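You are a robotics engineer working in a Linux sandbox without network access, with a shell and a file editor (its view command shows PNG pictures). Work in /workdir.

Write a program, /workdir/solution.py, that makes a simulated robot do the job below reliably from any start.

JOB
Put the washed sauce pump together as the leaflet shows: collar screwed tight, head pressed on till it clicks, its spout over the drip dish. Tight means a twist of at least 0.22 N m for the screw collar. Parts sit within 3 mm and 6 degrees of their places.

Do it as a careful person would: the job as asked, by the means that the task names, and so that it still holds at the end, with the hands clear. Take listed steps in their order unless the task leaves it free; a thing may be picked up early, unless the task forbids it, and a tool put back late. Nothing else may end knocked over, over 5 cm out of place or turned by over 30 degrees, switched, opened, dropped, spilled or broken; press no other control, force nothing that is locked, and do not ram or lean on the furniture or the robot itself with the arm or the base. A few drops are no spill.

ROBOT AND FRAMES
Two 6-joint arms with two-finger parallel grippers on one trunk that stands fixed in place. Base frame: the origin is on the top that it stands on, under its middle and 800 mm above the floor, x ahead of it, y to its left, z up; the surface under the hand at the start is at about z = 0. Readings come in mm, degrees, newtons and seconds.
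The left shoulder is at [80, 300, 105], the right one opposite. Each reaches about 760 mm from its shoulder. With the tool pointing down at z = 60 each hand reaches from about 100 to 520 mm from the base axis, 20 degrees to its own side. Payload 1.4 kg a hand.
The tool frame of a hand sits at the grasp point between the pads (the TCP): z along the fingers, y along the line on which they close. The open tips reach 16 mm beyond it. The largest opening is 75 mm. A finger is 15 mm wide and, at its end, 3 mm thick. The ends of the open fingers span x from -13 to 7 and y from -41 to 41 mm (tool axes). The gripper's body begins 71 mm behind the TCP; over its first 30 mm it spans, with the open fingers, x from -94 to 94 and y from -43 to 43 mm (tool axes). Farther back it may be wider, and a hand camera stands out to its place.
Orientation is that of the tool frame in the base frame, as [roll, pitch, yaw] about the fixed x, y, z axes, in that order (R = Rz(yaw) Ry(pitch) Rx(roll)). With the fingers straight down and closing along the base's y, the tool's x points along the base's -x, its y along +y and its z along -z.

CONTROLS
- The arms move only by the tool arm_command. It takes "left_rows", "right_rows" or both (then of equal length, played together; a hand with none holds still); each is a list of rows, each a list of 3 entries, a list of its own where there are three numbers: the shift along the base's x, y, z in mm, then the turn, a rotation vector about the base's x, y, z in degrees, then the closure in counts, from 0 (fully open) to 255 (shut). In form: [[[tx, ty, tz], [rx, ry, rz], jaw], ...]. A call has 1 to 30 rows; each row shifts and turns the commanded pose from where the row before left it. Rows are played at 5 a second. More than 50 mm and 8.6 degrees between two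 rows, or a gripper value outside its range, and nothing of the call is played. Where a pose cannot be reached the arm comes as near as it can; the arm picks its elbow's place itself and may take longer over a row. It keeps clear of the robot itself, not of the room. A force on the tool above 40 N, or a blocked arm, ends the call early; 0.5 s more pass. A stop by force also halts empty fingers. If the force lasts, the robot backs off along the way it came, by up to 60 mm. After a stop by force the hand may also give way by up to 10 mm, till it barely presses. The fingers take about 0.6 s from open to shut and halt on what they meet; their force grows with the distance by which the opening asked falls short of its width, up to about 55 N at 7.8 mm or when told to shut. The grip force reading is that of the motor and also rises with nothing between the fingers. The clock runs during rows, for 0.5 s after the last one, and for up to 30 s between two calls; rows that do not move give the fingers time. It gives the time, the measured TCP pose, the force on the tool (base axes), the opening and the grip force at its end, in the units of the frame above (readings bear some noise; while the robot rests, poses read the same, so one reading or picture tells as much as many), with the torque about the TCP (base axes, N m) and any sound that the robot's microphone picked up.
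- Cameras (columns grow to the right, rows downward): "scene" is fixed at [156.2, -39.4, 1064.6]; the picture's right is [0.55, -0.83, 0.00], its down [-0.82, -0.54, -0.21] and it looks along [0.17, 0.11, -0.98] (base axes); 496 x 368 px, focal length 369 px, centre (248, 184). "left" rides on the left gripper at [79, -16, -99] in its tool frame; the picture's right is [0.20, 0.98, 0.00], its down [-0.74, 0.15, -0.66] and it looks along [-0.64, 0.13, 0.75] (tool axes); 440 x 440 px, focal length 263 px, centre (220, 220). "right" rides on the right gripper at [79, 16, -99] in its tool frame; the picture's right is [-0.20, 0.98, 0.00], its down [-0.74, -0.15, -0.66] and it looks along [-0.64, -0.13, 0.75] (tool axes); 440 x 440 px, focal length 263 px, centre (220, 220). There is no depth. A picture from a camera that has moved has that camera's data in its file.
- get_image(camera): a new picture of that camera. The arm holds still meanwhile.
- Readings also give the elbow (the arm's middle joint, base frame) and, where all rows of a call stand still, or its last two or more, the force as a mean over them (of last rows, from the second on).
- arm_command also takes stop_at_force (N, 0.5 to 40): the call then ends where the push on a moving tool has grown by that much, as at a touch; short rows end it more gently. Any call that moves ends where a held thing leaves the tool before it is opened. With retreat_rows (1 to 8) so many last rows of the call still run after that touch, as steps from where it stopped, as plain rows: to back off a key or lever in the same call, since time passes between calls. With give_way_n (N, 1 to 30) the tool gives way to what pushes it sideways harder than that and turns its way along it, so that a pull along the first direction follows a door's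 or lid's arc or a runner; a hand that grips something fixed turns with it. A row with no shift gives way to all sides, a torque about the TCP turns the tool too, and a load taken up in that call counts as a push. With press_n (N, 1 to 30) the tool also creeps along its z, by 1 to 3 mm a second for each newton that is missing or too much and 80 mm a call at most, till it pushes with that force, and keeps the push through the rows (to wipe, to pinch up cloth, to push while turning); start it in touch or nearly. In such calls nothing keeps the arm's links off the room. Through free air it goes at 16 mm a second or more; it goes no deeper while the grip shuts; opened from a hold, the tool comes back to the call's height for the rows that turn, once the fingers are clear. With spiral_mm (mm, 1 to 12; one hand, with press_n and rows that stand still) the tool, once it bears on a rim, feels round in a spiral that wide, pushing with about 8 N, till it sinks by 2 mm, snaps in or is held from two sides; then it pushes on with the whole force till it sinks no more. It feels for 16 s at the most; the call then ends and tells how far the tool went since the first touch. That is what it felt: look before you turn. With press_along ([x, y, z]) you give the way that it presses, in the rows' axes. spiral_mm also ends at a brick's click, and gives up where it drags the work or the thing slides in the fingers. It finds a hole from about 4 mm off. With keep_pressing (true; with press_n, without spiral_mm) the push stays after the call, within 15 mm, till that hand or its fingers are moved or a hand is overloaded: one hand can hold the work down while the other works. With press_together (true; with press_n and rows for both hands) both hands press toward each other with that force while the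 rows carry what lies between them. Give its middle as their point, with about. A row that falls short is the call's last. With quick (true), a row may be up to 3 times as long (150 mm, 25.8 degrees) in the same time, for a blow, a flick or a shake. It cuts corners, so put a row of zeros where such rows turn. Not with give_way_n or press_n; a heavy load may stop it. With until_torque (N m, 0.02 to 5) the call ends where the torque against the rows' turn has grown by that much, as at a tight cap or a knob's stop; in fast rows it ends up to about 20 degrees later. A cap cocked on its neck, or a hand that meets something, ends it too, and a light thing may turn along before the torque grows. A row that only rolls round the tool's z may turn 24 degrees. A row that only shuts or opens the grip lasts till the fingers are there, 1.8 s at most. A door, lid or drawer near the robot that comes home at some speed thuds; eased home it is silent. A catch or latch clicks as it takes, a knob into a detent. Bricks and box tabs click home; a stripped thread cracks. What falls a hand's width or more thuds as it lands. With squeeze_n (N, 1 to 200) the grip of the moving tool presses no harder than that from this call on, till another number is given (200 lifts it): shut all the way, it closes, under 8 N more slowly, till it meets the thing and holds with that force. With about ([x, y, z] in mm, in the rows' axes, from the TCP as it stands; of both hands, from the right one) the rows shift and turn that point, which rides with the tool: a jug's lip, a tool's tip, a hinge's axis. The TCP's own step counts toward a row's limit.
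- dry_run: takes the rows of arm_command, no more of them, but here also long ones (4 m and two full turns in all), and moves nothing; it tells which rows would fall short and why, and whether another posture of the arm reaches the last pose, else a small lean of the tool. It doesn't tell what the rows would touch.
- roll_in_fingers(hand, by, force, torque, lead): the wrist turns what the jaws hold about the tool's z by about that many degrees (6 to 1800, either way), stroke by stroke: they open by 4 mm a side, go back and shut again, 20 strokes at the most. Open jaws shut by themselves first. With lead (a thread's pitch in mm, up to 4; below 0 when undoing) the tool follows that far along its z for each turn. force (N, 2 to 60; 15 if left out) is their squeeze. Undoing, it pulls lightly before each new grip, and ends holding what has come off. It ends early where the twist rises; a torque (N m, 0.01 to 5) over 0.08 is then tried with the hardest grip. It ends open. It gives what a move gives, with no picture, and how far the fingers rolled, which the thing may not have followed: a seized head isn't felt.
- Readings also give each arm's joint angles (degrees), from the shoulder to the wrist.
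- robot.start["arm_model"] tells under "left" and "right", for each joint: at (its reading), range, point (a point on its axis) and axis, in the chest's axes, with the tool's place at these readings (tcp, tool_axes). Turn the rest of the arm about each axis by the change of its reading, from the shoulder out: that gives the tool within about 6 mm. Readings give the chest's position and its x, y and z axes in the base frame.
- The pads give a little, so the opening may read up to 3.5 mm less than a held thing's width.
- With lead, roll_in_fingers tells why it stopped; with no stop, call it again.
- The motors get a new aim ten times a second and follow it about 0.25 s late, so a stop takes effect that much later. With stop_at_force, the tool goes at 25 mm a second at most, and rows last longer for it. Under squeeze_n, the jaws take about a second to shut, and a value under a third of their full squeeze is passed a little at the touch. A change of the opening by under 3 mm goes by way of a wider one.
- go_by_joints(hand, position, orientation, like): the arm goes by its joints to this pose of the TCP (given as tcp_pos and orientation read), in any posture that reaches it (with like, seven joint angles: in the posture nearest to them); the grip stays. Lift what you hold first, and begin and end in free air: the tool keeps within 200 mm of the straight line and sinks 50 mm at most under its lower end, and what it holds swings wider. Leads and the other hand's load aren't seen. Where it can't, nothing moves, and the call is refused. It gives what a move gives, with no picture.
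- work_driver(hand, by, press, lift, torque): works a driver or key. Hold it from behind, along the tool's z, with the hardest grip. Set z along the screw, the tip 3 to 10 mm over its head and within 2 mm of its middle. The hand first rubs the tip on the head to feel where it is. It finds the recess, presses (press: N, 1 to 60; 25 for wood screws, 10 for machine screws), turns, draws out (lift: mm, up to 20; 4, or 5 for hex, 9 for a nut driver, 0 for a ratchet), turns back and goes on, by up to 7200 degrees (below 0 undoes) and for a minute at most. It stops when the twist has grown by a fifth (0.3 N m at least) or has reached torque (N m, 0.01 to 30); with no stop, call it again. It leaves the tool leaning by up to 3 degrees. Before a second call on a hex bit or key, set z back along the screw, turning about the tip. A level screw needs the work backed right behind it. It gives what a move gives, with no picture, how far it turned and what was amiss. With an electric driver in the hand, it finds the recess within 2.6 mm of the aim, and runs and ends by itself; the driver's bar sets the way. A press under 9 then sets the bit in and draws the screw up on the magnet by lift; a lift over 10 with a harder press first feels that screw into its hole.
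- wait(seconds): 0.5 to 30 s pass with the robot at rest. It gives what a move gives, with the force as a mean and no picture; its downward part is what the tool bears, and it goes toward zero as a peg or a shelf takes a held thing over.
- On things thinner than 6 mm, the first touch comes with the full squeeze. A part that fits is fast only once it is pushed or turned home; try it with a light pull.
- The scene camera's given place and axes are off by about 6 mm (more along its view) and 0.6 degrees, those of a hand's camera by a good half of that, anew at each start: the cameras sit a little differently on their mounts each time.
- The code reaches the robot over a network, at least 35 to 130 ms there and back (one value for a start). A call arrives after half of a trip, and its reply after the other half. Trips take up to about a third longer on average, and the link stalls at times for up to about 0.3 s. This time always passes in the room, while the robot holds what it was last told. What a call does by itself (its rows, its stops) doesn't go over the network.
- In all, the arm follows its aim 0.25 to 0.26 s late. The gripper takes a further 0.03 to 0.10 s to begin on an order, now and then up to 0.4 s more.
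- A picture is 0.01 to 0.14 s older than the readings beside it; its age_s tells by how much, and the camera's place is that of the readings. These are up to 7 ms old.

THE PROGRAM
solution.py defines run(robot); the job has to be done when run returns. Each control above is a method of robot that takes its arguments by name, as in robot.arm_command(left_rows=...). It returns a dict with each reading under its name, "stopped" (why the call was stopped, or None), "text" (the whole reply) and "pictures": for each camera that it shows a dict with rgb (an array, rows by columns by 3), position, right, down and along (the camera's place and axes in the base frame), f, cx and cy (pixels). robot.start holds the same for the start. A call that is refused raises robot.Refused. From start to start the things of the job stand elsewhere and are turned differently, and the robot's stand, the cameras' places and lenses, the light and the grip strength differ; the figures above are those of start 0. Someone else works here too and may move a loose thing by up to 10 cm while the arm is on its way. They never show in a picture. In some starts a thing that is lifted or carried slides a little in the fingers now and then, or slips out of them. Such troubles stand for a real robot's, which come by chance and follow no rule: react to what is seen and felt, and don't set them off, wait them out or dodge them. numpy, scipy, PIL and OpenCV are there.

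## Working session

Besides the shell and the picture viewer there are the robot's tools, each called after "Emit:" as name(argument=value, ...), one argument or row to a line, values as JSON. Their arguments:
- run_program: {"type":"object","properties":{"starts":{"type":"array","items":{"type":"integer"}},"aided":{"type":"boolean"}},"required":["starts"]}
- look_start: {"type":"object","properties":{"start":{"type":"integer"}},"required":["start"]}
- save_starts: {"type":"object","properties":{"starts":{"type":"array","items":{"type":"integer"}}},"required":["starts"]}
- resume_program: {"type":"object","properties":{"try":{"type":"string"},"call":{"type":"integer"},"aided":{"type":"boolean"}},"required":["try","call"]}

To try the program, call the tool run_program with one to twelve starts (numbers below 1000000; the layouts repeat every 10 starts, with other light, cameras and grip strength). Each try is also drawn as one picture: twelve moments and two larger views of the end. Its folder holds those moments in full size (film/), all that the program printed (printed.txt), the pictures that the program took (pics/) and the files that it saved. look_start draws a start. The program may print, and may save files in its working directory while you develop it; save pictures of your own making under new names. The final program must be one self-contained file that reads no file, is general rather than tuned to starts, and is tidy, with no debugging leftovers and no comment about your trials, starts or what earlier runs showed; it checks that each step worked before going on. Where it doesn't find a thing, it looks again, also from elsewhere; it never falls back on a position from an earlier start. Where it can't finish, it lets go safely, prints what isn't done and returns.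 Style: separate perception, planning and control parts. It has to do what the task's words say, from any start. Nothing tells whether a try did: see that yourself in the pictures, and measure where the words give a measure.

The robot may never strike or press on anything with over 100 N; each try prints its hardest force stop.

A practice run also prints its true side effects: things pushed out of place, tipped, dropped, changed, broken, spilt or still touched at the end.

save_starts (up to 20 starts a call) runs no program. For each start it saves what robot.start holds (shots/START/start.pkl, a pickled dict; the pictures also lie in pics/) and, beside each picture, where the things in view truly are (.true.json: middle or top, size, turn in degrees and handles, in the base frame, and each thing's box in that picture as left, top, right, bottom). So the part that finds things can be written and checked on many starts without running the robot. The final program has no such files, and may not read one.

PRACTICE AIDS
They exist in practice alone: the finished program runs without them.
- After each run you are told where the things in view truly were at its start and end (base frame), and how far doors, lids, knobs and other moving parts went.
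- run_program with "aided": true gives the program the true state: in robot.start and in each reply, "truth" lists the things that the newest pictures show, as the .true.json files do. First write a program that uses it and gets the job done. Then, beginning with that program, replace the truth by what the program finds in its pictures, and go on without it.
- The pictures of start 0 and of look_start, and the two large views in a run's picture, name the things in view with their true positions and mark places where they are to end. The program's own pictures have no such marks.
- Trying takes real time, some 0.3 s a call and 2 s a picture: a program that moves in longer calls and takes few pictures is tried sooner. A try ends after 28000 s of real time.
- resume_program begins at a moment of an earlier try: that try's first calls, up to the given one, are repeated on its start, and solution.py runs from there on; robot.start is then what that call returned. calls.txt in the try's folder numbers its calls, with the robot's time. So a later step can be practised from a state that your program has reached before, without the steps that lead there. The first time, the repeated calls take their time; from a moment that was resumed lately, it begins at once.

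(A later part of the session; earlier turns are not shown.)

```bash
cd /workdir/dev; cat src/30_picture.py src/40_belief.py
```

```text
# =====================================================================================
# Perception: edges in pictures
# =====================================================================================

PACKING = np.float32(200)


def packed(image):
    """The image in half the memory."""
    return np.round(image * PACKING).astype(np.int16)


def sample(image, pixels):
    """The values of an image, packed or not, at pixel positions of shape (a, b, 2)."""
    values = cv2.remap(image, np.ascontiguousarray(pixels, np.float32), None, cv2.INTER_LINEAR)
    return values / PACKING if image.dtype == np.int16 else values


def doubled(normals):
    """Directions with their angle doubled, so that both senses of an edge count the same."""
    return np.stack([normals[..., 0] ** 2 - normals[..., 1] ** 2, 2 * normals[..., 0] * normals[..., 1]], -1)


def signature(normals, bright_left):
    """What a picture's field of edges holds where an edge with these normals lies."""
    sided = 0.5 * bright_left[:, None]
    return np.hstack([(1 - sided) * doubled(normals), -sided * normals]).astype(np.float32)


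def blueness(rgb):
    """About 0.4 on the board, 0 on anything grey and below -0.4 on red, whatever the colour cast."""
    red, green, blue = cv2.GaussianBlur(rgb.astype(np.float32), (0, 0), 0.7).transpose(2, 0, 1)
    tint = (green + blue - 2 * red) / (green + blue + 30)
    return tint - np.median(tint[np.abs(tint) < 0.18])


@dataclass
class Shot:
    """A picture as it came, with the arms' readings at the time."""
    camera: str
    data: dict
    joints: dict
    gaps: dict

    def picture(self):
        return Picture(self.camera, self.data, self.data["rgb"])

    def board_picture(self):
        """A picture in which nothing shows but the board's blue."""
        blue = np.clip(blueness(self.data["rgb"]) / 0.14 - 1, 0, 1)
        return Picture(self.camera, self.data, np.dstack([60 + 120 * blue] * 3))


class Picture:
    """A camera's picture, with what is needed to find edges in it."""

    def __init__(self, camera, data, rgb):
        self.camera, self.rgb, self.f = camera, rgb, data["f"]
        self.centre = np.array([data["cx"], data["cy"]]) - 0.5
        vivid = np.clip(3 * rgb.astype(np.float32) - 2 * rgb.mean(-1, np.float32, keepdims=True), 0, 400)
        tone = cv2.GaussianBlur((vivid / 255) ** 0.6 * 255, (0, 0), 0.7)
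        gx, gy = (cv2.Sobel(tone, cv2.CV_32F, *d, scale=1 / 8) for d in ((1, 0), (0, 1)))
        xx, yy, xy = (gx ** 2).mean(-1), (gy ** 2).mean(-1), (gx * gy).mean(-1)
        strength = np.sqrt((xx + yy + np.hypot(xx - yy, 2 * xy)) / 2)
        self.faint = float(np.clip(2.2 * np.percentile(strength, 20), 1.2, 4.0))
        angle = np.arctan2(2 * xy, xx - yy) / 2
        across = np.dstack([np.cos(angle), np.sin(angle)])
        grid = np.indices(strength.shape, np.float32)[::-1].transpose(1, 2, 0)
        crest = (strength >= sample(strength, grid + across)) & (strength > sample(strength, grid - across))
        weight = crest * strength ** 2 / (strength ** 2 + (1.6 * self.faint) ** 2)
        brighter = across * np.sign(across[..., 0] * gx.sum(-1) + across[..., 1] * gy.sum(-1))[..., None]
        self.gx, self.gy = packed(gx), packed(gy)
        self.crests = packed(np.dstack([doubled(across), brighter]) * weight[..., None])

    def likeness(self, look):
        """How much each pixel has of one of the looks that tell the things apart, from 0 to 1."""
        blue, grey = blueness(self.rgb), self.rgb.mean(-1, np.float32)
        light, plain = grey / np.percentile(grey, 95), np.clip(2 - np.abs(blue) / 0.13, 0, 1)
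        glint = cv2.morphologyEx(light, cv2.MORPH_TOPHAT, np.ones((5, 5), np.uint8))
        return {"plain": plain, "red": np.clip(-blue / 0.25 - 1, 0, 1),
                "dark": plain * np.clip(3 - light / 0.2, 0, 1), "white": plain * np.clip(light / 0.2 - 2, 0, 1),
                "glinting": np.clip(cv2.GaussianBlur(glint * plain, (0, 0), 1.8) / 0.07, 0, 1)}[look]

    @lru_cache(maxsize=6)
    def field(self, blur):
        """Thin edges, as doubled directions and as directions to their brighter side, smeared to peak at about 1."""
        return cv2.GaussianBlur(self.crests * np.float32(2.4 * blur / PACKING), (0, 0), blur)

    def project(self, local):
        """Pixels of points in the camera's frame."""
        return local[..., :2] / np.maximum(local[..., 2:], 1) * self.f + self.centre

    def inside(self, local, border=3):
        height, width = self.rgb.shape[:2]
        pixels = self.project(local)
        return (local[..., 2] > 25) & (pixels > border).all(-1) & (pixels < (width - border, height - border)).all(-1)

    def normals(self, local, tangents):
        along = unit(self.project(local + 0.1 * tangents) - self.project(local))
        return np.stack([-along[..., 1], along[..., 0]], -1)

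    def nearest_edges(self, pixels, normals, bright_left, reach):
        """How far along each normal the best edge lies, and whether there is one."""
        steps = np.arange(-reach - 0.5, reach + 0.6, 0.5)
        track = pixels[:, None] + normals[:, None] * steps[:, None]
        gx, gy = sample(self.gx, track), sample(self.gy, track)
        nx, ny = normals[:, :1, None], normals[:, 1:, None]
        rise = gx * nx + gy * ny
        across, along = np.sqrt((rise ** 2).mean(-1)), np.sqrt(((gy * nx - gx * ny) ** 2).mean(-1))
        before, here, after = across[:, :-2], across[:, 1:-1], across[:, 2:]
        peak = (here >= before) & (here > after) & (here > self.faint) & (here > 1.8 * along[:, 1:-1])
        peak &= ~bright_left[:, None] | (rise[:, 1:-1].sum(-1) < 0)
        merit = peak * np.sqrt(np.minimum(here, 12)) * np.exp(-0.5 * (steps[1:-1] / (0.6 * reach)) ** 2)
        best = np.arange(len(pixels)), merit.argmax(1)
        bend = np.minimum(before[best] - 2 * here[best] + after[best], -1e-6)
        found = merit[best] > 0
        return found * (steps[1:-1][best[1]] + 0.25 * (before[best] - after[best]) / bend), found


@dataclass
class Match:
    """How a thing lies in a picture, as a twist from where it was expected."""
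    twist: np.ndarray
    information: np.ndarray
    pull: np.ndarray
    support: float
    pinned: float
    count: int

    def surpasses(self, support):
        """Whether more of the outline fits than chance would add to that share."""
        return self.support > support + 1.5 / self.count ** 0.8


class Outline:
    """The edge points of a thing that a camera should see. Twists turn them about `pivot`, else about its origin."""

    def __init__(self, picture, camera, shape, pose, blockers, pivot=None):
        self.picture, self.camera, self.pivot = picture, camera, pose.p if pivot is None else pivot
        eye = pose.local(camera.p)
        points, tangents, edge, bright_left = shape.outline(eye)
        local = camera.local(pose(points))
        way = np.cumsum(np.minimum(norm(np.diff(picture.project(local), axis=0, prepend=0), axis=1), 1.5))
        seen = (np.diff(way // 1.5, prepend=-1) > 0) & picture.inside(local) & ~shape.hides(points, eye, -0.4)
        for other, at, margin in blockers:
            if seen.any():
                seen[seen] = ~other.hides(at.local(pose(points[seen])), at.local(camera.p), margin)
        self.points, self.tangents = pose(points[seen]) - self.pivot, tangents[seen] @ pose.R.T
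        self.edge, self.bright_left = edge[seen], bright_left[seen]

    def __len__(self):
        return len(self.points)

    def place(self, twist):
        """Pixels, normals and depths, and how the pixels move with a further twist."""
        pose = Pose(self.pivot).nudged(twist)
        arm = self.points @ pose.R.T
        local = self.camera.local(arm + pose.p)
        normals = self.picture.normals(local, self.tangents @ pose.R.T @ self.camera.R)
        depth = np.maximum(local[:, 2], 1)
        slope = np.concatenate([np.broadcast_to(np.eye(2), (len(arm), 2, 2)),
                                -local[:, :2, None] / depth[:, None, None]], 2)
        slope = slope @ self.camera.R.T * (self.picture.f / depth)[:, None, None]
        motion = np.concatenate([slope, np.cross(arm[:, None], slope)], 2)
        return self.picture.project(local), normals, depth, motion

    def edges(self, twist, reach):
        """For each point: its normal, how it moves along it, how far off the picture's edge is, and its weight."""
        pixels, normals, depth, motion = self.place(twist)
        offset, found = self.picture.nearest_edges(pixels, normals, self.bright_left, reach)
        sharing = np.minimum(np.bincount(self.edge)[self.edge], 14)
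        trust = found / (0.5 ** 2 + sharing * (0.2 ** 2 + (0.15 * self.picture.f / depth) ** 2))
        return normals, np.einsum("ni,nij->nj", normals, motion), offset, trust


def search_twist(outlines, root):
    """The twist, within a spread of root @ root.T, that lays the outlines best on their pictures' edges."""
    stride = max(1, sum(map(len, outlines)) // (70 + 40 * len(outlines)))
    placed = [[values[::stride] for values in outline.place(np.zeros(6))] for outline in outlines]
    across = np.vstack([np.einsum("ni,nij->nj", normals, motion) for _, normals, _, motion in placed]) @ root
    _, sizes, modes = np.linalg.svd(across / np.sqrt(len(across)), full_matrices=False)
    modes, sizes = root @ modes[sizes > 0.5].T, sizes[sizes > 0.5]
    if not len(sizes):
        return np.zeros(6)
    random, count = np.random.default_rng(0), int(np.clip(12 * np.prod(np.maximum(sizes, 1)), 200, 4000))
    guesses = np.vstack([0 * sizes, 1.3 * random.standard_normal((count, len(sizes)))])
    for blur, keep, step in ((2.5, 24, 1.5), (1.5, 10, 0.7), (0.9, 1, 0)):
        merit = -0.008 * (guesses ** 2).sum(1)
        for outline, (pixels, normals, _, motion) in zip(outlines, placed):
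            moved = pixels[:, None] + (motion @ modes @ guesses.T).transpose(0, 2, 1)
            wanted = signature(normals, outline.bright_left[::stride])
            merit += np.einsum("nkc,nc->k", sample(outline.picture.field(blur), moved), wanted) / len(across)
        best = guesses[np.argsort(-merit)[:keep]]
        jitter = random.standard_normal((25 * keep, len(sizes))) * np.minimum(step / sizes, 0.7)
        guesses = np.vstack([best, np.repeat(best, 25, 0) + jitter])
    return modes @ best[0]


def fit_outlines(outlines, covariance, tolerance=0.9):
    """Lays one thing's outlines on their pictures' edges, given the spread of where the thing may be."""
    values, vectors = np.linalg.eigh(covariance)
    root = vectors * np.sqrt(np.maximum(values, 1e-12))
    twist = search_twist(outlines, root)
    for reach in (3.0, 2.0, 1.5 * tolerance / 0.9):
        normals, J, offset, trust = map(np.concatenate, zip(*(outline.edges(twist, reach) for outline in outlines)))
        wanted = offset + J @ twist
        for _ in range(3):
            weight = trust / (1 + ((wanted - J @ twist) / (0.35 * reach)) ** 2)
            information, pull = J.T @ (J * weight[:, None]), J.T @ (weight * wanted)
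            twist = root @ np.linalg.solve(np.eye(6) + root.T @ information @ root, root.T @ pull)
    good = (trust > 0) & (np.abs(wanted - J @ twist) < tolerance)
    return Match(twist, information, pull, good.mean(), np.linalg.eigvalsh(normals[good].T @ normals[good])[0], len(good))


# =====================================================================================
# Perception: one Kalman filter for the arms' errors, the cameras and the things
# =====================================================================================

OFFSET, SAG, WANDER, BASE, TIP = (slice(6 * i, 6 * i + 6) for i in range(5))
WANDER_SIZE = rad([0.15, 0.12, 0.12, 0.15, 0.15, 0.15])
ARM_DOUBT = np.r_[rad([1.6] * 6), rad([0.01, 0.15, 0.2, 0.5, 0.5, 0.5]), WANDER_SIZE,
                  [2.0] * 3, rad([0.2] * 3), [0.7] * 3, rad([0.2] * 3)]


class Belief:
    """A tree of frames with their joint uncertainty. A hand's frame is its true tool pose."""

    def __init__(self, joints, scene_camera):
        self.joints, self.gaps = dict(joints), dict.fromkeys(HANDS, FULL_OPENING)
        self.value, self.slot, self.parent, self.P = {}, {}, {}, np.zeros((0, 0))
        for hand in HANDS:
            self.put(hand, np.zeros(len(ARM_DOUBT)), np.diag(ARM_DOUBT ** 2))
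            self.put(hand + " camera", MOUNT[hand], spread(2.7, 0.3), hand)
        self.put("scene camera", scene_camera, spread((6, 6, 10), 0.65))

    def put(self, name, value, covariance, parent=None):
        """Sets a frame anew, relative to its parent."""
        if name not in self.slot:
            self.slot[name] = slice(len(self.P), len(self.P) + len(covariance))
            self.P = np.pad(self.P, (0, len(covariance)))
        slot = self.slot[name]
        self.P[slot], self.P[:, slot] = 0, 0
        self.P[slot, slot] = covariance
        self.value[name], self.parent[name] = value, parent

    def drop(self, name):
        self.value.pop(name, None)

    def things(self):
        return [name for name in SHAPES if name in self.value and self.root(name) in self.value]

    def root(self, name):
        """The hand that carries a frame, else the thing that it rests on in the end."""
        return name if self.parent[name] is None else self.root(self.parent[name])

    def tool(self, hand, q):
        """The true tool pose at these readings, and how it depends on the arm's errors."""
        errors = self.value[hand]
        load = gravity_torques(*chain(hand, q))
        points, axes, tool = chain(hand, q + errors[OFFSET] + errors[SAG] * load + errors[WANDER])
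        by_joint = np.vstack([np.cross(axes, tool.p - points).T, axes.T])
        J = np.hstack([by_joint, by_joint * load, by_joint, carry_twist(tool.p - ARM_BASE[hand]),
                       np.kron(np.eye(2), tool.R)])
        return tool.nudged(J[:, BASE] @ errors[BASE] + J[:, TIP] @ errors[TIP]), J

    def frame(self, name):
        """A frame's pose, and its twist for a change of the state."""
        if name is None:
            return Pose(), np.zeros((6, len(self.P)))
        above, J = self.frame(self.parent[name])
        if name in HANDS:
            pose, J[:, self.slot[name]] = self.tool(name, self.joints[name])
            return pose, J
        pose = above @ self.value[name]
        J = carry_twist(pose.p - above.p) @ J
        J[:, self.slot[name]] += np.kron(np.eye(2), above.R)
        return pose, J

    def pose(self, name):
        return self.frame(name)[0]

    def relative(self, name, other):
        """Both poses, and the twist of the first against the second for a change of the state."""
        (pose, J), (base, J_base) = self.frame(name), self.frame(other)
        return pose, base, J - carry_twist(pose.p - base.p) @ J_base

    def doubt(self, name, other, point=(0, 0, 0)):
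        """The covariance of a point of one frame against another frame."""
        pose, _, J = self.relative(name, other)
        J = carry_twist(pose.R @ point) @ J
        return J @ self.P @ J.T

    def readings_for(self, hand, tool):
        """The joint readings at which the tool truly has this pose."""
        q = inverse(hand, tool)[0]
        for _ in range(4):
            q = inverse(hand, forward(hand, q).nudged(tool.twist_from(self.tool(hand, q)[0])))[0]
        return q

    def learn(self, J, information, pull):
        PJ = self.P @ J.T
        gain = PJ @ np.linalg.inv(np.eye(len(J)) + information @ J @ PJ)
        change = gain @ pull
        self.P -= gain @ information @ PJ.T
        self.P = (self.P + self.P.T) / 2
        for name, value in self.value.items():
            step = change[self.slot[name]]
            self.value[name] = value.nudged(step) if isinstance(value, Pose) else value + step

    def measure(self, J, errors, deviations):
        weights = 1 / np.asarray(deviations, float) ** 2
        self.learn(np.atleast_2d(J), np.diag(weights), weights * errors)

    def loosen(self, name, covariance, point=(0, 0, 0)):
        """Allows for a thing having moved about one of its points."""
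        A = carry_twist(-self.value[name].R @ point)
        self.P[self.slot[name], self.slot[name]] += A @ covariance @ A.T

    def attach(self, name, parent):
        """From now on the frame moves with that parent."""
        pose, above, J = self.relative(name, parent)
        F = np.eye(len(self.P))
        F[self.slot[name]] = np.kron(np.eye(2), above.R.T) @ J
        self.P = F @ self.P @ F.T
        self.value[name], self.parent[name] = above.inv() @ pose, parent

    def clasp(self, name, hand, point, squared):
        """The pads have centred a point of the thing between them, and laid the `squared` axes of it parallel."""
        self.attach(name, hand)
        self.loosen(name, spread((0.6, 3, 0.4), (3, 1, 3) if squared else 1), point)
        held, J = self.value[name], np.zeros((6, len(self.P)))
        J[:, self.slot[name]] = carry_twist(held.R @ point)
        self.measure(J[1], -held(point)[1], [0.35])
        for axis in squared:
            direction = self.value[name].R[:, axis]
            self.measure(np.cross(direction, (0, 1, 0)) @ J[3:], -direction[1], [rad(0.7)])

    def arm_moved(self, hand, q):
        """New readings: the part of the joints' error that wanders fades with the way gone."""
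        way = np.abs(q - self.joints[hand])
        kept = np.exp(-way.max() / rad(60) - np.minimum(way / rad(6), 0.25))
        slots = np.arange(len(self.P))[self.slot[hand]][WANDER]
        self.value[hand][WANDER] *= kept
        self.P[slots] *= kept[:, None]
        self.P[:, slots] *= kept
        self.P[slots, slots] += (1 - kept ** 2) * WANDER_SIZE ** 2
        self.joints[hand] = q

    def read(self, joints, gaps):
        for hand in HANDS:
            self.arm_moved(hand, joints[hand])
        self.gaps = dict(gaps)

    def blockers(self, camera, but=None):
        """All that can hide something from a camera, each with a margin for its doubt."""
        found = [(SHAPES[name], self.pose(name), -0.4) for name in self.things() if name != but]
        for hand in HANDS:
            found.append((gripper_shape(round(self.gaps[hand])), self.pose(hand), 1.0 if hand == camera else 5.0))
            if hand != camera:
                found += [(LINK_SHAPE, pose, 0.0) for pose in link_poses(hand, self.joints[hand])]
        return found

    def see_fingers(self, picture):
        hand = picture.camera
        tool, camera, J = self.relative(hand, hand + " camera")
        held = [(SHAPES[name], self.pose(name), 1.5) for name in self.things() if self.root(name) == hand]
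        outline = Outline(picture, camera, finger_outline(self.gaps[hand]), tool, held)
        if len(outline) > 20:
            match = fit_outlines([outline], J @ self.P @ J.T)
            if match.support > 0.6:
                self.learn(J, match.information / 2, match.pull / 2)

    def see_board_roughly(self, picture):
        """Updates loosely from a picture of the board's blue alone. Gives the number of edge points that fit."""
        pose, camera, J = self.relative("board", picture.camera + " camera")
        outline = Outline(picture, camera, BOARD_PLATE, pose, self.blockers(picture.camera, "board"))
        if len(outline) < 40:
            return 0
        match = fit_outlines([outline], J @ self.P @ J.T, 1.5)
        if match.support < 0.3 or match.pinned < 6:
            return 0
        self.learn(J, match.information / 20, match.pull / 20)
        return match.support * match.count

    def matches(self, picture, names, *doubts):
        """How the things, moved as one with the first, fit the picture under each of the state's covariances.

        Gives nothing if too little of them is in view.
        """
        pose, camera, J = self.relative(names[0], picture.camera + " camera")
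        shown = [name for name in names if picture.inside(camera.local(self.pose(name)(SHAPES[name].middle)), -150)]
        outlines = [Outline(picture, camera, SHAPES[name], self.pose(name), self.blockers(picture.camera, name), pose.p)
                    for name in shown]
        if sum(map(len, outlines)) < 12:
            return []
        choices = [[outline for outline in outlines if len(outline)]]
        if names[0] in CLOSE_UPS and norm(pose.p - camera.p) < 200:
            blockers = self.blockers(picture.camera, names[0])
            choices = [[Outline(picture, camera, shape, pose, blockers)] for shape in CLOSE_UPS[names[0]]]
        return [max((fit_outlines(outlines, J @ P @ J.T) for outlines in choices), key=lambda match: match.support)
                for P in doubts]

    def follow(self, picture, name, upset):
        """Takes it that a thing has been upset, with all that rests on it, if the picture clearly speaks for that."""
        upset_belief = copy.deepcopy(self)
        upset_belief.loosen(name, *upset)
        names = [name] + [thing for thing in self.things() if thing != name and self.root(thing) == name]
        with suppress(ValueError):
            match, rival = self.matches(picture, names, self.P, upset_belief.P)
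            if rival.surpasses(max(match.support + 0.1, 0.6)) and rival.pinned > 2.5:
                self.P = upset_belief.P
                self.learn(self.relative(name, picture.camera + " camera")[2], rival.information / 4, rival.pull / 4)

    def see(self, picture, name):
        """Updates from how a thing lies in the picture, near where it is thought to be.

        Gives the match, False if the thing is not there, and None if too little of it is in view to tell.
        """
        for match in self.matches(picture, [name], self.P):
            if not match.surpasses(0.5):
                return False
            if match.pinned > 2.5:
                self.learn(self.relative(name, picture.camera + " camera")[2], match.information, match.pull)
                return match
        return None

    def look(self, picture, upsets=None):
        """Updates from a picture, the big things first. `upsets` tells how some of them may have been moved."""
        for name, upset in (upsets or {}).items():
            self.follow(picture, name, upset)
        return {name: self.see(picture, name) for name in sorted(self.things(), key=lambda name: -SHAPES[name].extent)}


LINK_SHAPE = Shape().drum(48, -30, 280)


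def link_poses(hand, q):
    """Frames along the upper arm and the forearm."""
    points = chain(hand, q)[0]
    return [Pose(a, swing(UP, unit(b - a))) for a, b in ((points[1], points[2]), (points[2], points[4]))]
```

```bash
cd /workdir/dev; cat src/50_find.py src/70_control.py
```

```text
# =====================================================================================
# Perception: finding things whose place is not known
# =====================================================================================

TILE, PLAUSIBLE, SURE = 60.0, 0.6, 0.75
ROUND_PARTS = ("barrel", "ball", "spring", "piston", "collar")


def find_board(belief, shot):
    """Puts the board, the largest blue thing in the scene camera's picture, into the belief."""
    picture, camera = shot.board_picture(), belief.pose("scene camera")
    count, labels, stats, _ = cv2.connectedComponentsWithStats((picture.rgb[..., 0] > 120).astype(np.uint8))
    if count < 2 or stats[1:, cv2.CC_STAT_AREA].max() < 1000:
        return False
    pixels = np.argwhere(labels == 1 + stats[1:, cv2.CC_STAT_AREA].argmax())[:, ::-1]
    rays = np.c_[(pixels - picture.centre) / picture.f, np.ones(len(pixels))] @ camera.R.T
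    points = camera.p + rays * (BOARD_Z - camera.p[2]) / rays[:, 2:]
    (x, y), _, turn = cv2.minAreaRect(points[:, :2].astype(np.float32))
    belief.put("board", standing(x, y, CLOTH_Z, wrap(rad(turn), np.pi / 2) - np.pi / 2),
               spread((12, 12, 0.3), (0.05, 0.05, 5)))
    return belief.see_board_roughly(picture) > 0


@dataclass(frozen=True)
class Sought:
    """How a thing is searched for: the look of some points on it, the grid's step, and its turns about z."""
    look: str
    marks: np.ndarray
    step: float
    turns: np.ndarray = (0.0,)


def marks_on(radius, *heights):
    return np.vstack([radius * spin(2, rad(np.arange(0, 360, 60)))[:, :, 0] + z * UP for z in heights])


def turns(step, whole):
    return rad(np.arange(0, whole, step))


SOUGHT = {
    "stand": Sought("red", np.array([(x, -14.5, z) for x in (-30, 0, 30) for z in (47, 75)]), 6, turns(7.5, 360)),
    "lid": Sought("plain", marks_on(40, LID_PLATE + 0.5), 5, turns(7.5, 180)),
    "head": Sought("red", marks_on(10, 33), 4, turns(15, 360)),
    "dish": Sought("plain", marks_on(18, 19), 4, turns(10, 180)),
    "collar": Sought("dark", marks_on(17, 20.5), 3),
    "barrel": Sought("white", marks_on(14.2, 30, 60, 88.5), 3),
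    "spring": Sought("glinting", marks_on(9.8, 12, 25, 38), 2.5),
    "piston": Sought("dark", marks_on(8, 13.6), 2.5),
    "ball": Sought("glinting", marks_on(1, 7), 2),
}


class View:
    """A picture from a known camera pose, in which the robot and the things already found are masked."""

    def __init__(self, picture, belief, but=None):
        self.picture, self.camera = picture, belief.pose(picture.camera + " camera")
        self.blockers = belief.blockers(picture.camera, but)
        free = np.ones(picture.rgb.shape[:2], np.float32)
        for shape, pose, _ in self.blockers:
            for solid in shape.solids[1:2] if shape is SHAPES["board"] else shape.solids:
                local = self.camera.local(pose(solid.cloud))
                if (local[:, 2] > 5).sum() > 2:
                    corners = picture.project(local[local[:, 2] > 5]).round().astype(np.int32)
                    cv2.fillConvexPoly(free, cv2.convexHull(corners), 0)
        self.free = packed(cv2.erode(free, np.ones((7, 7), np.uint8)))
        self.layers = {}

    def layer(self, blur, look):
        """The smeared edges, the mask, and the likeness to a look where that is not masked."""
        if (blur, look) not in self.layers:
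            free = self.free[..., None] / PACKING
            edges = cv2.GaussianBlur(self.picture.crests[..., :2] * free, (0, 0), blur) * (2.4 * blur / PACKING)
            edges /= np.maximum(norm(edges, axis=-1, keepdims=True), 1)
            self.layers[blur, look] = packed(np.dstack([edges, free, free * self.picture.likeness(look)[..., None]]))
        return self.layers[blur, look]

    def worth(self, points):
        """How well the view shows what lies about the points."""
        local = self.camera.local(points)
        shown = sample(self.free, self.picture.project(local)[None])[0] * (local[:, 2] > 40)
        return shown.mean() * min(1.0, (self.picture.f / norm(local, axis=1).mean()) ** 1.5)

    def evidence(self, name, pose, shifts):
        """For each shift of the thing: the share of its edges in view, that of them that shows, and the same
        for its marks."""
        shape, sought, picture = SHAPES[name], SOUGHT[name], self.picture
        eye, shifts = pose.local(self.camera.p), (shifts @ self.camera.R).astype(np.float32)
        points, tangents = shape.outline(eye)[:2]
        chosen = np.flatnonzero(~shape.hides(points, eye, -0.4))
        chosen = chosen[np.linspace(0, len(chosen) - 1, 48).astype(int)]
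        local = self.camera.local(pose(points[chosen]))
        normals = doubled(picture.normals(local, tangents[chosen] @ pose.R.T @ self.camera.R)).astype(np.float32)
        layer = self.layer(1.5 if sought.step * picture.f < 3 * local[:, 2].mean() else 2.5, sought.look)
        values = sample(layer, picture.project(local[:, None].astype(np.float32) + shifts))
        marks = sought.marks if name == "ball" else sought.marks[~shape.hides(sought.marks, eye, -0.4)]
        marked = np.zeros((2, len(shifts)))
        if len(marks):
            marked = sample(layer, picture.project(self.camera.local(pose(marks))[:, None] + shifts)).mean(0).T[2:]
        return np.array([values[..., 2].mean(0), np.einsum("nkc,nc->k", values[..., :2], normals) / 48, *marked])


def resting_height(board, points, reach):
    """About how high a thing rests whose underside reaches so far around each point."""
    beyond = np.abs(board.local(points)[..., :2]).max(-1) - BOARD_SIZE / 2
    return np.interp(beyond, (0, reach), (BOARD_Z, CLOTH_Z))


def rate(views, name, pose, shifts):
    """How much the views speak for the thing being at `pose`, moved by each of the shifts."""
    around = pose(SHAPES[name].middle) + shifts[::max(1, len(shifts) // 16)]
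    worths = np.array([view.worth(around) for view in views])
    total = np.zeros((4, len(shifts)))
    for i in np.argsort(-worths)[:7]:
        if worths[i] > 0.02:
            nearness = min(1.0, (views[i].picture.f / norm(views[i].camera.p - pose.p)) ** 1.5)
            total += nearness * views[i].evidence(name, pose, shifts)
    return total[1] / (total[0] + 0.5) + 0.4 * total[3] / (total[2] + 0.3)


def shows(view, name, pose):
    """Whether one view shows the thing within a few mm of `pose`; None if too little of that place is in view."""
    ticks = np.arange(-4, 4.1, 2)
    edges_seen, edges, marks_seen, marks = view.evidence(name, pose, np.stack(np.meshgrid(ticks, ticks, [0.0]), -1).reshape(-1, 3))
    if edges_seen.max() < 0.3:
        return None
    return bool((edges / (edges_seen + 0.05) + 0.4 * marks / (marks_seen + 0.05)).max() > 0.55)


def work_area(belief, step, around=None):
    """A grid over the table within the arms' reach, or over as much of it as lies `around` a point."""
    x, y = np.meshgrid(np.arange(-140 + step / 2, 220, step), np.arange(-340 + step / 2, 255, step))
    points = belief.pose("board").p + np.c_[x.ravel(), y.ravel(), np.full(x.size, 12)]
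    if around is None:
        return points
    distances = norm((points - around)[:, :2], axis=1)
    return points[distances < distances.min() + 110 + step / 2]


def propose(views, board, name, attitudes, tiles, count):
    """The likeliest poses of the thing on a grid over the tiles, as (rating, pose)."""
    step, found = SOUGHT[name].step, []
    ticks = np.arange(-TILE / 2, TILE / 2, step)
    grid = np.stack(np.meshgrid(ticks, ticks, [0.0]), -1).reshape(-1, 3)
    for tile in tiles:
        spots = tile + grid
        spots[:, 2] = resting_height(board, spots, 0.6 * np.ptp(SHAPES[name].cloud[:, 0]) / 2)
        for attitude in attitudes:
            ratings = rate(views, name, attitude.moved(spots.mean(0)), spots - spots.mean(0))
            found.append((ratings.max(), attitude.moved(spots[ratings.argmax()])))
    chosen = []
    for rating, pose in sorted(found, key=lambda entry: -entry[0]):
        if len(chosen) < count and all(norm(pose.p - other.p) > 2 * step or norm(pose.R - other.R) > 0.5
                                       for _, other in chosen):
            chosen.append((rating, pose))
    return chosen


def resting_doubt(board, name, pose):
    """How a thing may be turned and raised, about its middle: more so where it lies across the board's edge."""
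    beyond = np.abs(board.local(pose(SHAPES[name].cloud))[:, :2]).max(-1) - BOARD_SIZE / 2
    height, tilt = (2.5, 5) if beyond.min() < 1 and beyond.max() > -1 else (0.5, 0.6)
    if name in ("stand", "head"):
        height, tilt = max(height, 1.5), max(tilt, 2.5)
    doubt = spread((3, 3, height), (tilt, tilt, 5))
    if name in ROUND_PARTS:
        across = np.eye(6)
        across[3:, 3:] -= np.outer(pose.axis, pose.axis)
        doubt = across @ doubt @ across.T
    return doubt


def refine(views, board, name, pose):
    """Lays the thing on the edges of all views at once. Gives its rating and pose."""
    shape = SHAPES[name]
    if name == "head" and norm((pose.p - board(HEAD_PEG))[:2]) < 9:
        pose = Pose(board(HEAD_PEG), pose.R)
    best = sorted(views, key=lambda view: -view.worth(pose(shape.cloud)))[:8]
    for share in (1, 0.3):
        outlines = [Outline(view.picture, view.camera, shape, pose, view.blockers) for view in best]
        outlines = [outline for outline in outlines if len(outline) > 8]
        if outlines:
            A = carry_twist(-pose.R @ shape.middle)
            pose = pose.nudged(fit_outlines(outlines, share * A @ resting_doubt(board, name, pose) @ A.T, 1.3).twist)
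    return rate(views, name, pose, np.zeros((1, 3)))[0], pose


def locate(views, board, name, tiles):
    """The thing's pose if the views show it on these tiles, and its rating."""
    best = (0, None)
    upright = [Pose(R=spin(2, turn)) for turn in SOUGHT[name].turns]
    lying = [Pose(R=spin(2, turn)) @ LYING[name] for turn in turns(12, 360)] if name in LYING else []
    for attitudes in (upright, lying):
        if best[0] < SURE:
            found = [refine(views, board, name, pose) for _, pose in propose(views, board, name, attitudes, tiles, 4)]
            best = max([best] + found, key=lambda entry: entry[0])
    return best


class Survey:
    """Pictures from all round, gone through again and again as more things are found in them."""

    def __init__(self, belief, shots):
        self.belief, self.shots = belief, shots
        self.pictures = [shot.picture() for shot in shots]

    def replay(self, pictures):
        """Gives the pictures one by one, with the belief's arms as they stood for each."""
        now = dict(self.belief.joints), dict(self.belief.gaps)
        for shot, picture in zip(self.shots, pictures):
            self.belief.read(shot.joints, shot.gaps)
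            yield picture
        self.belief.read(*now)

    def calibrate(self):
        """Finds the arms' errors roughly from the board's blue, beginning with the fullest views of it."""
        belief = self.belief
        shown = [len(Outline(picture, belief.pose(picture.camera + " camera"), BOARD_PLATE, belief.pose("board"),
                             belief.blockers(picture.camera, "board"))) for picture in self.replay(self.pictures)]
        order = np.argsort(shown)[::-1]
        self.shots, self.pictures = ([items[i] for i in order] for items in (self.shots, self.pictures))
        for picture in self.replay(shot.board_picture() for shot in self.shots):
            belief.see_board_roughly(picture)
        self.views()

    def views(self):
        """Fits all that is known to the pictures, without counting them as seen yet."""
        doubt, views = self.belief.P.copy(), []
        for picture in self.replay(self.pictures):
            self.belief.look(picture)
            views.append(View(picture, self.belief))
        self.belief.P = doubt
        return views

    def find(self, names, tiles):
        """Puts the things into the belief anew. Gives the names of those that do not show; they stay as they were."""
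        belief, missing = self.belief, []
        former = {name: belief.value.pop(name) for name in names if name in belief.value}
        for name in names:
            rating, pose = locate(self.views(), belief.pose("board"), name, tiles)
            if rating < PLAUSIBLE:
                missing.append(name)
                continue
            belief.put(name, pose, np.zeros((6, 6)))
            belief.loosen(name, 0.15 * resting_doubt(belief.pose("board"), name, pose), SHAPES[name].middle)
        for picture in self.replay(self.pictures):
            belief.look(picture)
        belief.value.update({name: former[name] for name in missing if name in former})
        return missing


# =====================================================================================
# Control: rows for the arms
# =====================================================================================

STICTION = rad([0.33, 0.5, -0.55, 0.5, 0.35, 0.33])
SETTLING = np.outer([0.8, -0.65, 0.5, -0.4, 0.3, -0.2, 0.1, 0], rad([0.7, 1, -1, 1, 1, 1]))
STIFFNESS = np.array([80.0, 80, 80, 10, 10, 10])


class Stopped(Trouble):
    """The robot ended a move early."""


def eased(count):
    """Shares of the way for about `count` rows that start and end gently."""
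    steps = np.r_[0.5, np.ones(max(int(np.ceil(count - 1.2)), 0)), 0.5, 0.2]
    return np.cumsum(steps) / steps.sum()


def trembling(postures):
    """The postures with a small tremor, which keeps the joints from sticking."""
    postures = np.vstack([postures, postures[-1], postures[-1], postures[-1]])
    sizes = 0.7 * (-1.0) ** np.arange(len(postures))
    sizes[-2:] *= (0.8, 0)
    return postures + np.outer(sizes, STICTION)


class Arms:
    """Moves the arms and keeps the belief's readings up to date."""

    def __init__(self, robot, belief):
        self.robot, self.belief, self.reply = robot, belief, robot.start
        self.aim, self.opening = dict(belief.joints), dict.fromkeys(HANDS, FULL_OPENING)
        self.last_moved, self.sounds = HANDS[0], ""

    def command(self, hand, rows, **options):
        """Sends one call. Gives the reason if it ends early."""
        try:
            reply = self.robot.arm_command(**{hand + "_rows": rows}, **options)
        except self.robot.Refused as refusal:
            return str(refusal)
        self.reply, self.last_moved = reply, hand
        self.sounds += str(reply.get("heard") or "")
        self.belief.read({hand: read_joints(reply, hand) for hand in HANDS},
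                         {hand: reply[hand + "_finger_gap"] for hand in HANDS})
        return reply["stopped"] or next((reply[key] for key in reply if "out of reach" in key), None)

    def shoot(self, camera):
        data = self.robot.get_image(camera=camera)["pictures"][camera]
        return Shot(camera, data, dict(self.belief.joints), dict(self.belief.gaps))

    def play(self, hand, postures, openings=None, **options):
        """Sends the postures as rows. Raises Stopped if the robot ends them early."""
        poses = forward(hand, np.vstack([self.aim[hand], postures]))
        openings = np.broadcast_to(self.opening[hand] if openings is None else openings, len(postures))
        steps = [poses[i + 1].twist_from(poses[i]) for i in range(len(postures))]
        if any(norm(step[:3]) > 49.5 or norm(step[3:]) > rad(8.55) for step in steps):
            raise NoWay(f"the {hand} arm cannot move that way")
        rows = [[step[:3].tolist(), np.degrees(step[3:]).tolist(), round(255 * (1 - opening / FULL_OPENING))]
                for step, opening in zip(steps, openings)]
        self.opening[hand] = float(openings[-1])
        for first in range(0, len(rows), 30):
            reason = self.command(hand, rows[first:first + 30], **options)
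            if reason:
                self.rest(hand)
                raise Stopped(reason)
        self.aim[hand] = np.array(postures[-1])

    def rest(self, hand):
        """Takes the posture that the arm has come to as the one that it was told."""
        self.aim[hand] = self.belief.joints[hand]

    def settle(self, hand, postures):
        """Plays the postures and ends with a fading shake, which brings the joints to where they are told."""
        self.play(hand, np.vstack([postures, postures[-1] + SETTLING]))
        self.rest(hand)

    def travel(self, hand, goal, opening=None, floor=TRAVEL_Z):
        """Goes to the readings `goal` by a free way."""
        postures = [self.aim[hand]]
        for q in Room(self.belief, hand).route(goal, max(self.belief.gaps[hand], opening or 0), floor):
            poses = forward(hand, np.linspace(postures[-1], q, 11))
            steps = np.array([poses[i + 1].twist_from(poses[i]) for i in range(10)])
            count = 10 * max(norm(steps[:, :3], axis=1).max() / 36, norm(steps[:, 3:], axis=1).max() / rad(8),
                             np.abs(q - postures[-1]).max() / rad(80))
            postures += list(postures[-1] + np.outer(eased(count), q - postures[-1]))
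        self.play(hand, np.array(postures[1:] + [goal]), opening)

    def line(self, hand, tool, step):
        """Postures along the straight way to a true tool pose."""
        start = forward(hand, self.aim[hand])
        twist = forward(hand, self.belief.readings_for(hand, tool)).twist_from(start)
        shares = eased(max(norm(twist[:3]) / step, norm(twist[3:]) / rad(min(step, 6))))
        postures, margins = inverse(hand, Pose(start.p + np.outer(shares, twist[:3]),
                                               exp(np.outer(shares, twist[3:])) @ start.R))
        if margins.min() < rad(-2):
            raise NoWay(f"the {hand} hand cannot reach there")
        return postures

    def steer(self, hand, tool):
        """Goes straight to a pose in free air, as exactly as may be."""
        self.settle(hand, self.line(hand, tool, 10.0))

    def creep(self, hand, tool, step=2.5):
        """Goes slowly and straight, near things or in touch with them."""
        self.play(hand, trembling(self.line(hand, tool, step)))

    def correct(self, hand, tool, axes=np.eye(3)):
        """Creeps on by what the tool is still off a pose, along the given axes only."""
        error = tool.p - self.belief.pose(hand).p
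        self.creep(hand, self.told(hand).moved(axes @ error))

    def turn(self, hand, postures, torque):
        """Plays postures that turn something. Tells whether it came to resist with that torque (N m)."""
        try:
            self.play(hand, postures, until_torque=torque)
        except Stopped as stop:
            if "torque" not in str(stop):
                raise
            return True
        return False

    def exerted(self, hand, point):
        """The force (N) of the hand as measured, and its torque (N m) about a point."""
        force, torque = (-np.array(self.reply[f"{hand}_wrist_{what}"]) for what in ("force", "torque"))
        return force, torque + np.cross(self.belief.pose(hand).p - point, force) / 1000

    def bear(self, hand, point, force=(0, 0, 0), torque=(0, 0, 0)):
        """Pushes and twists at a point of something fixed: the soft joints are aimed on by what is still missing."""
        force, torque = np.subtract((force, torque), self.exerted(hand, point))
        points, axes, tool = chain(hand, self.belief.joints[hand])
        levers = np.cross(axes, tool(self.belief.pose(hand).local(point)) - points) / 1000
        start = self.aim[hand]
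        goal = start + (levers @ force + axes @ torque) / STIFFNESS
        step = forward(hand, goal).twist_from(forward(hand, start))
        shares = eased(max(norm(step[:3]) / 12, norm(step[3:]) / rad(3), 3))
        self.play(hand, np.vstack([trembling(start + np.outer(shares, goal - start)), goal, goal]))

    def told(self, hand):
        """The true tool pose that the arm is aiming at."""
        return self.belief.tool(hand, self.aim[hand])[0]

    def jaws(self, hand, *openings):
        self.play(hand, np.tile(self.aim[hand], (len(openings), 1)), np.clip(openings, 0, FULL_OPENING))

    def let_go(self, hand):
        """Opens the fingers gently and draws them back."""
        self.jaws(hand, *(self.belief.gaps[hand] + np.array([-1, 3, 7, 12, 24, 24])))
        self.creep(hand, backed(self.belief.pose(hand), BACK_OFF), 8)

    def park(self, hand, floor=TRAVEL_Z):
        if np.abs(self.aim[hand] - PARKED[hand]).max() > rad(3):
            self.travel(hand, PARKED[hand], floor=floor)

    def rise(self, hand):
        """Leaves the start pose upward, before anything is known of what lies around."""
        tool = forward(hand, self.aim[hand])
        high = inverse(hand, Pose(tool.p + 90 * UP, tool.R @ spin(1, rad(-20))))[0]
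        self.play(hand, np.vstack([a + np.outer(eased(9), b - a)
                                   for a, b in ((self.aim[hand], high), (high, PARKED[hand]))]))
```

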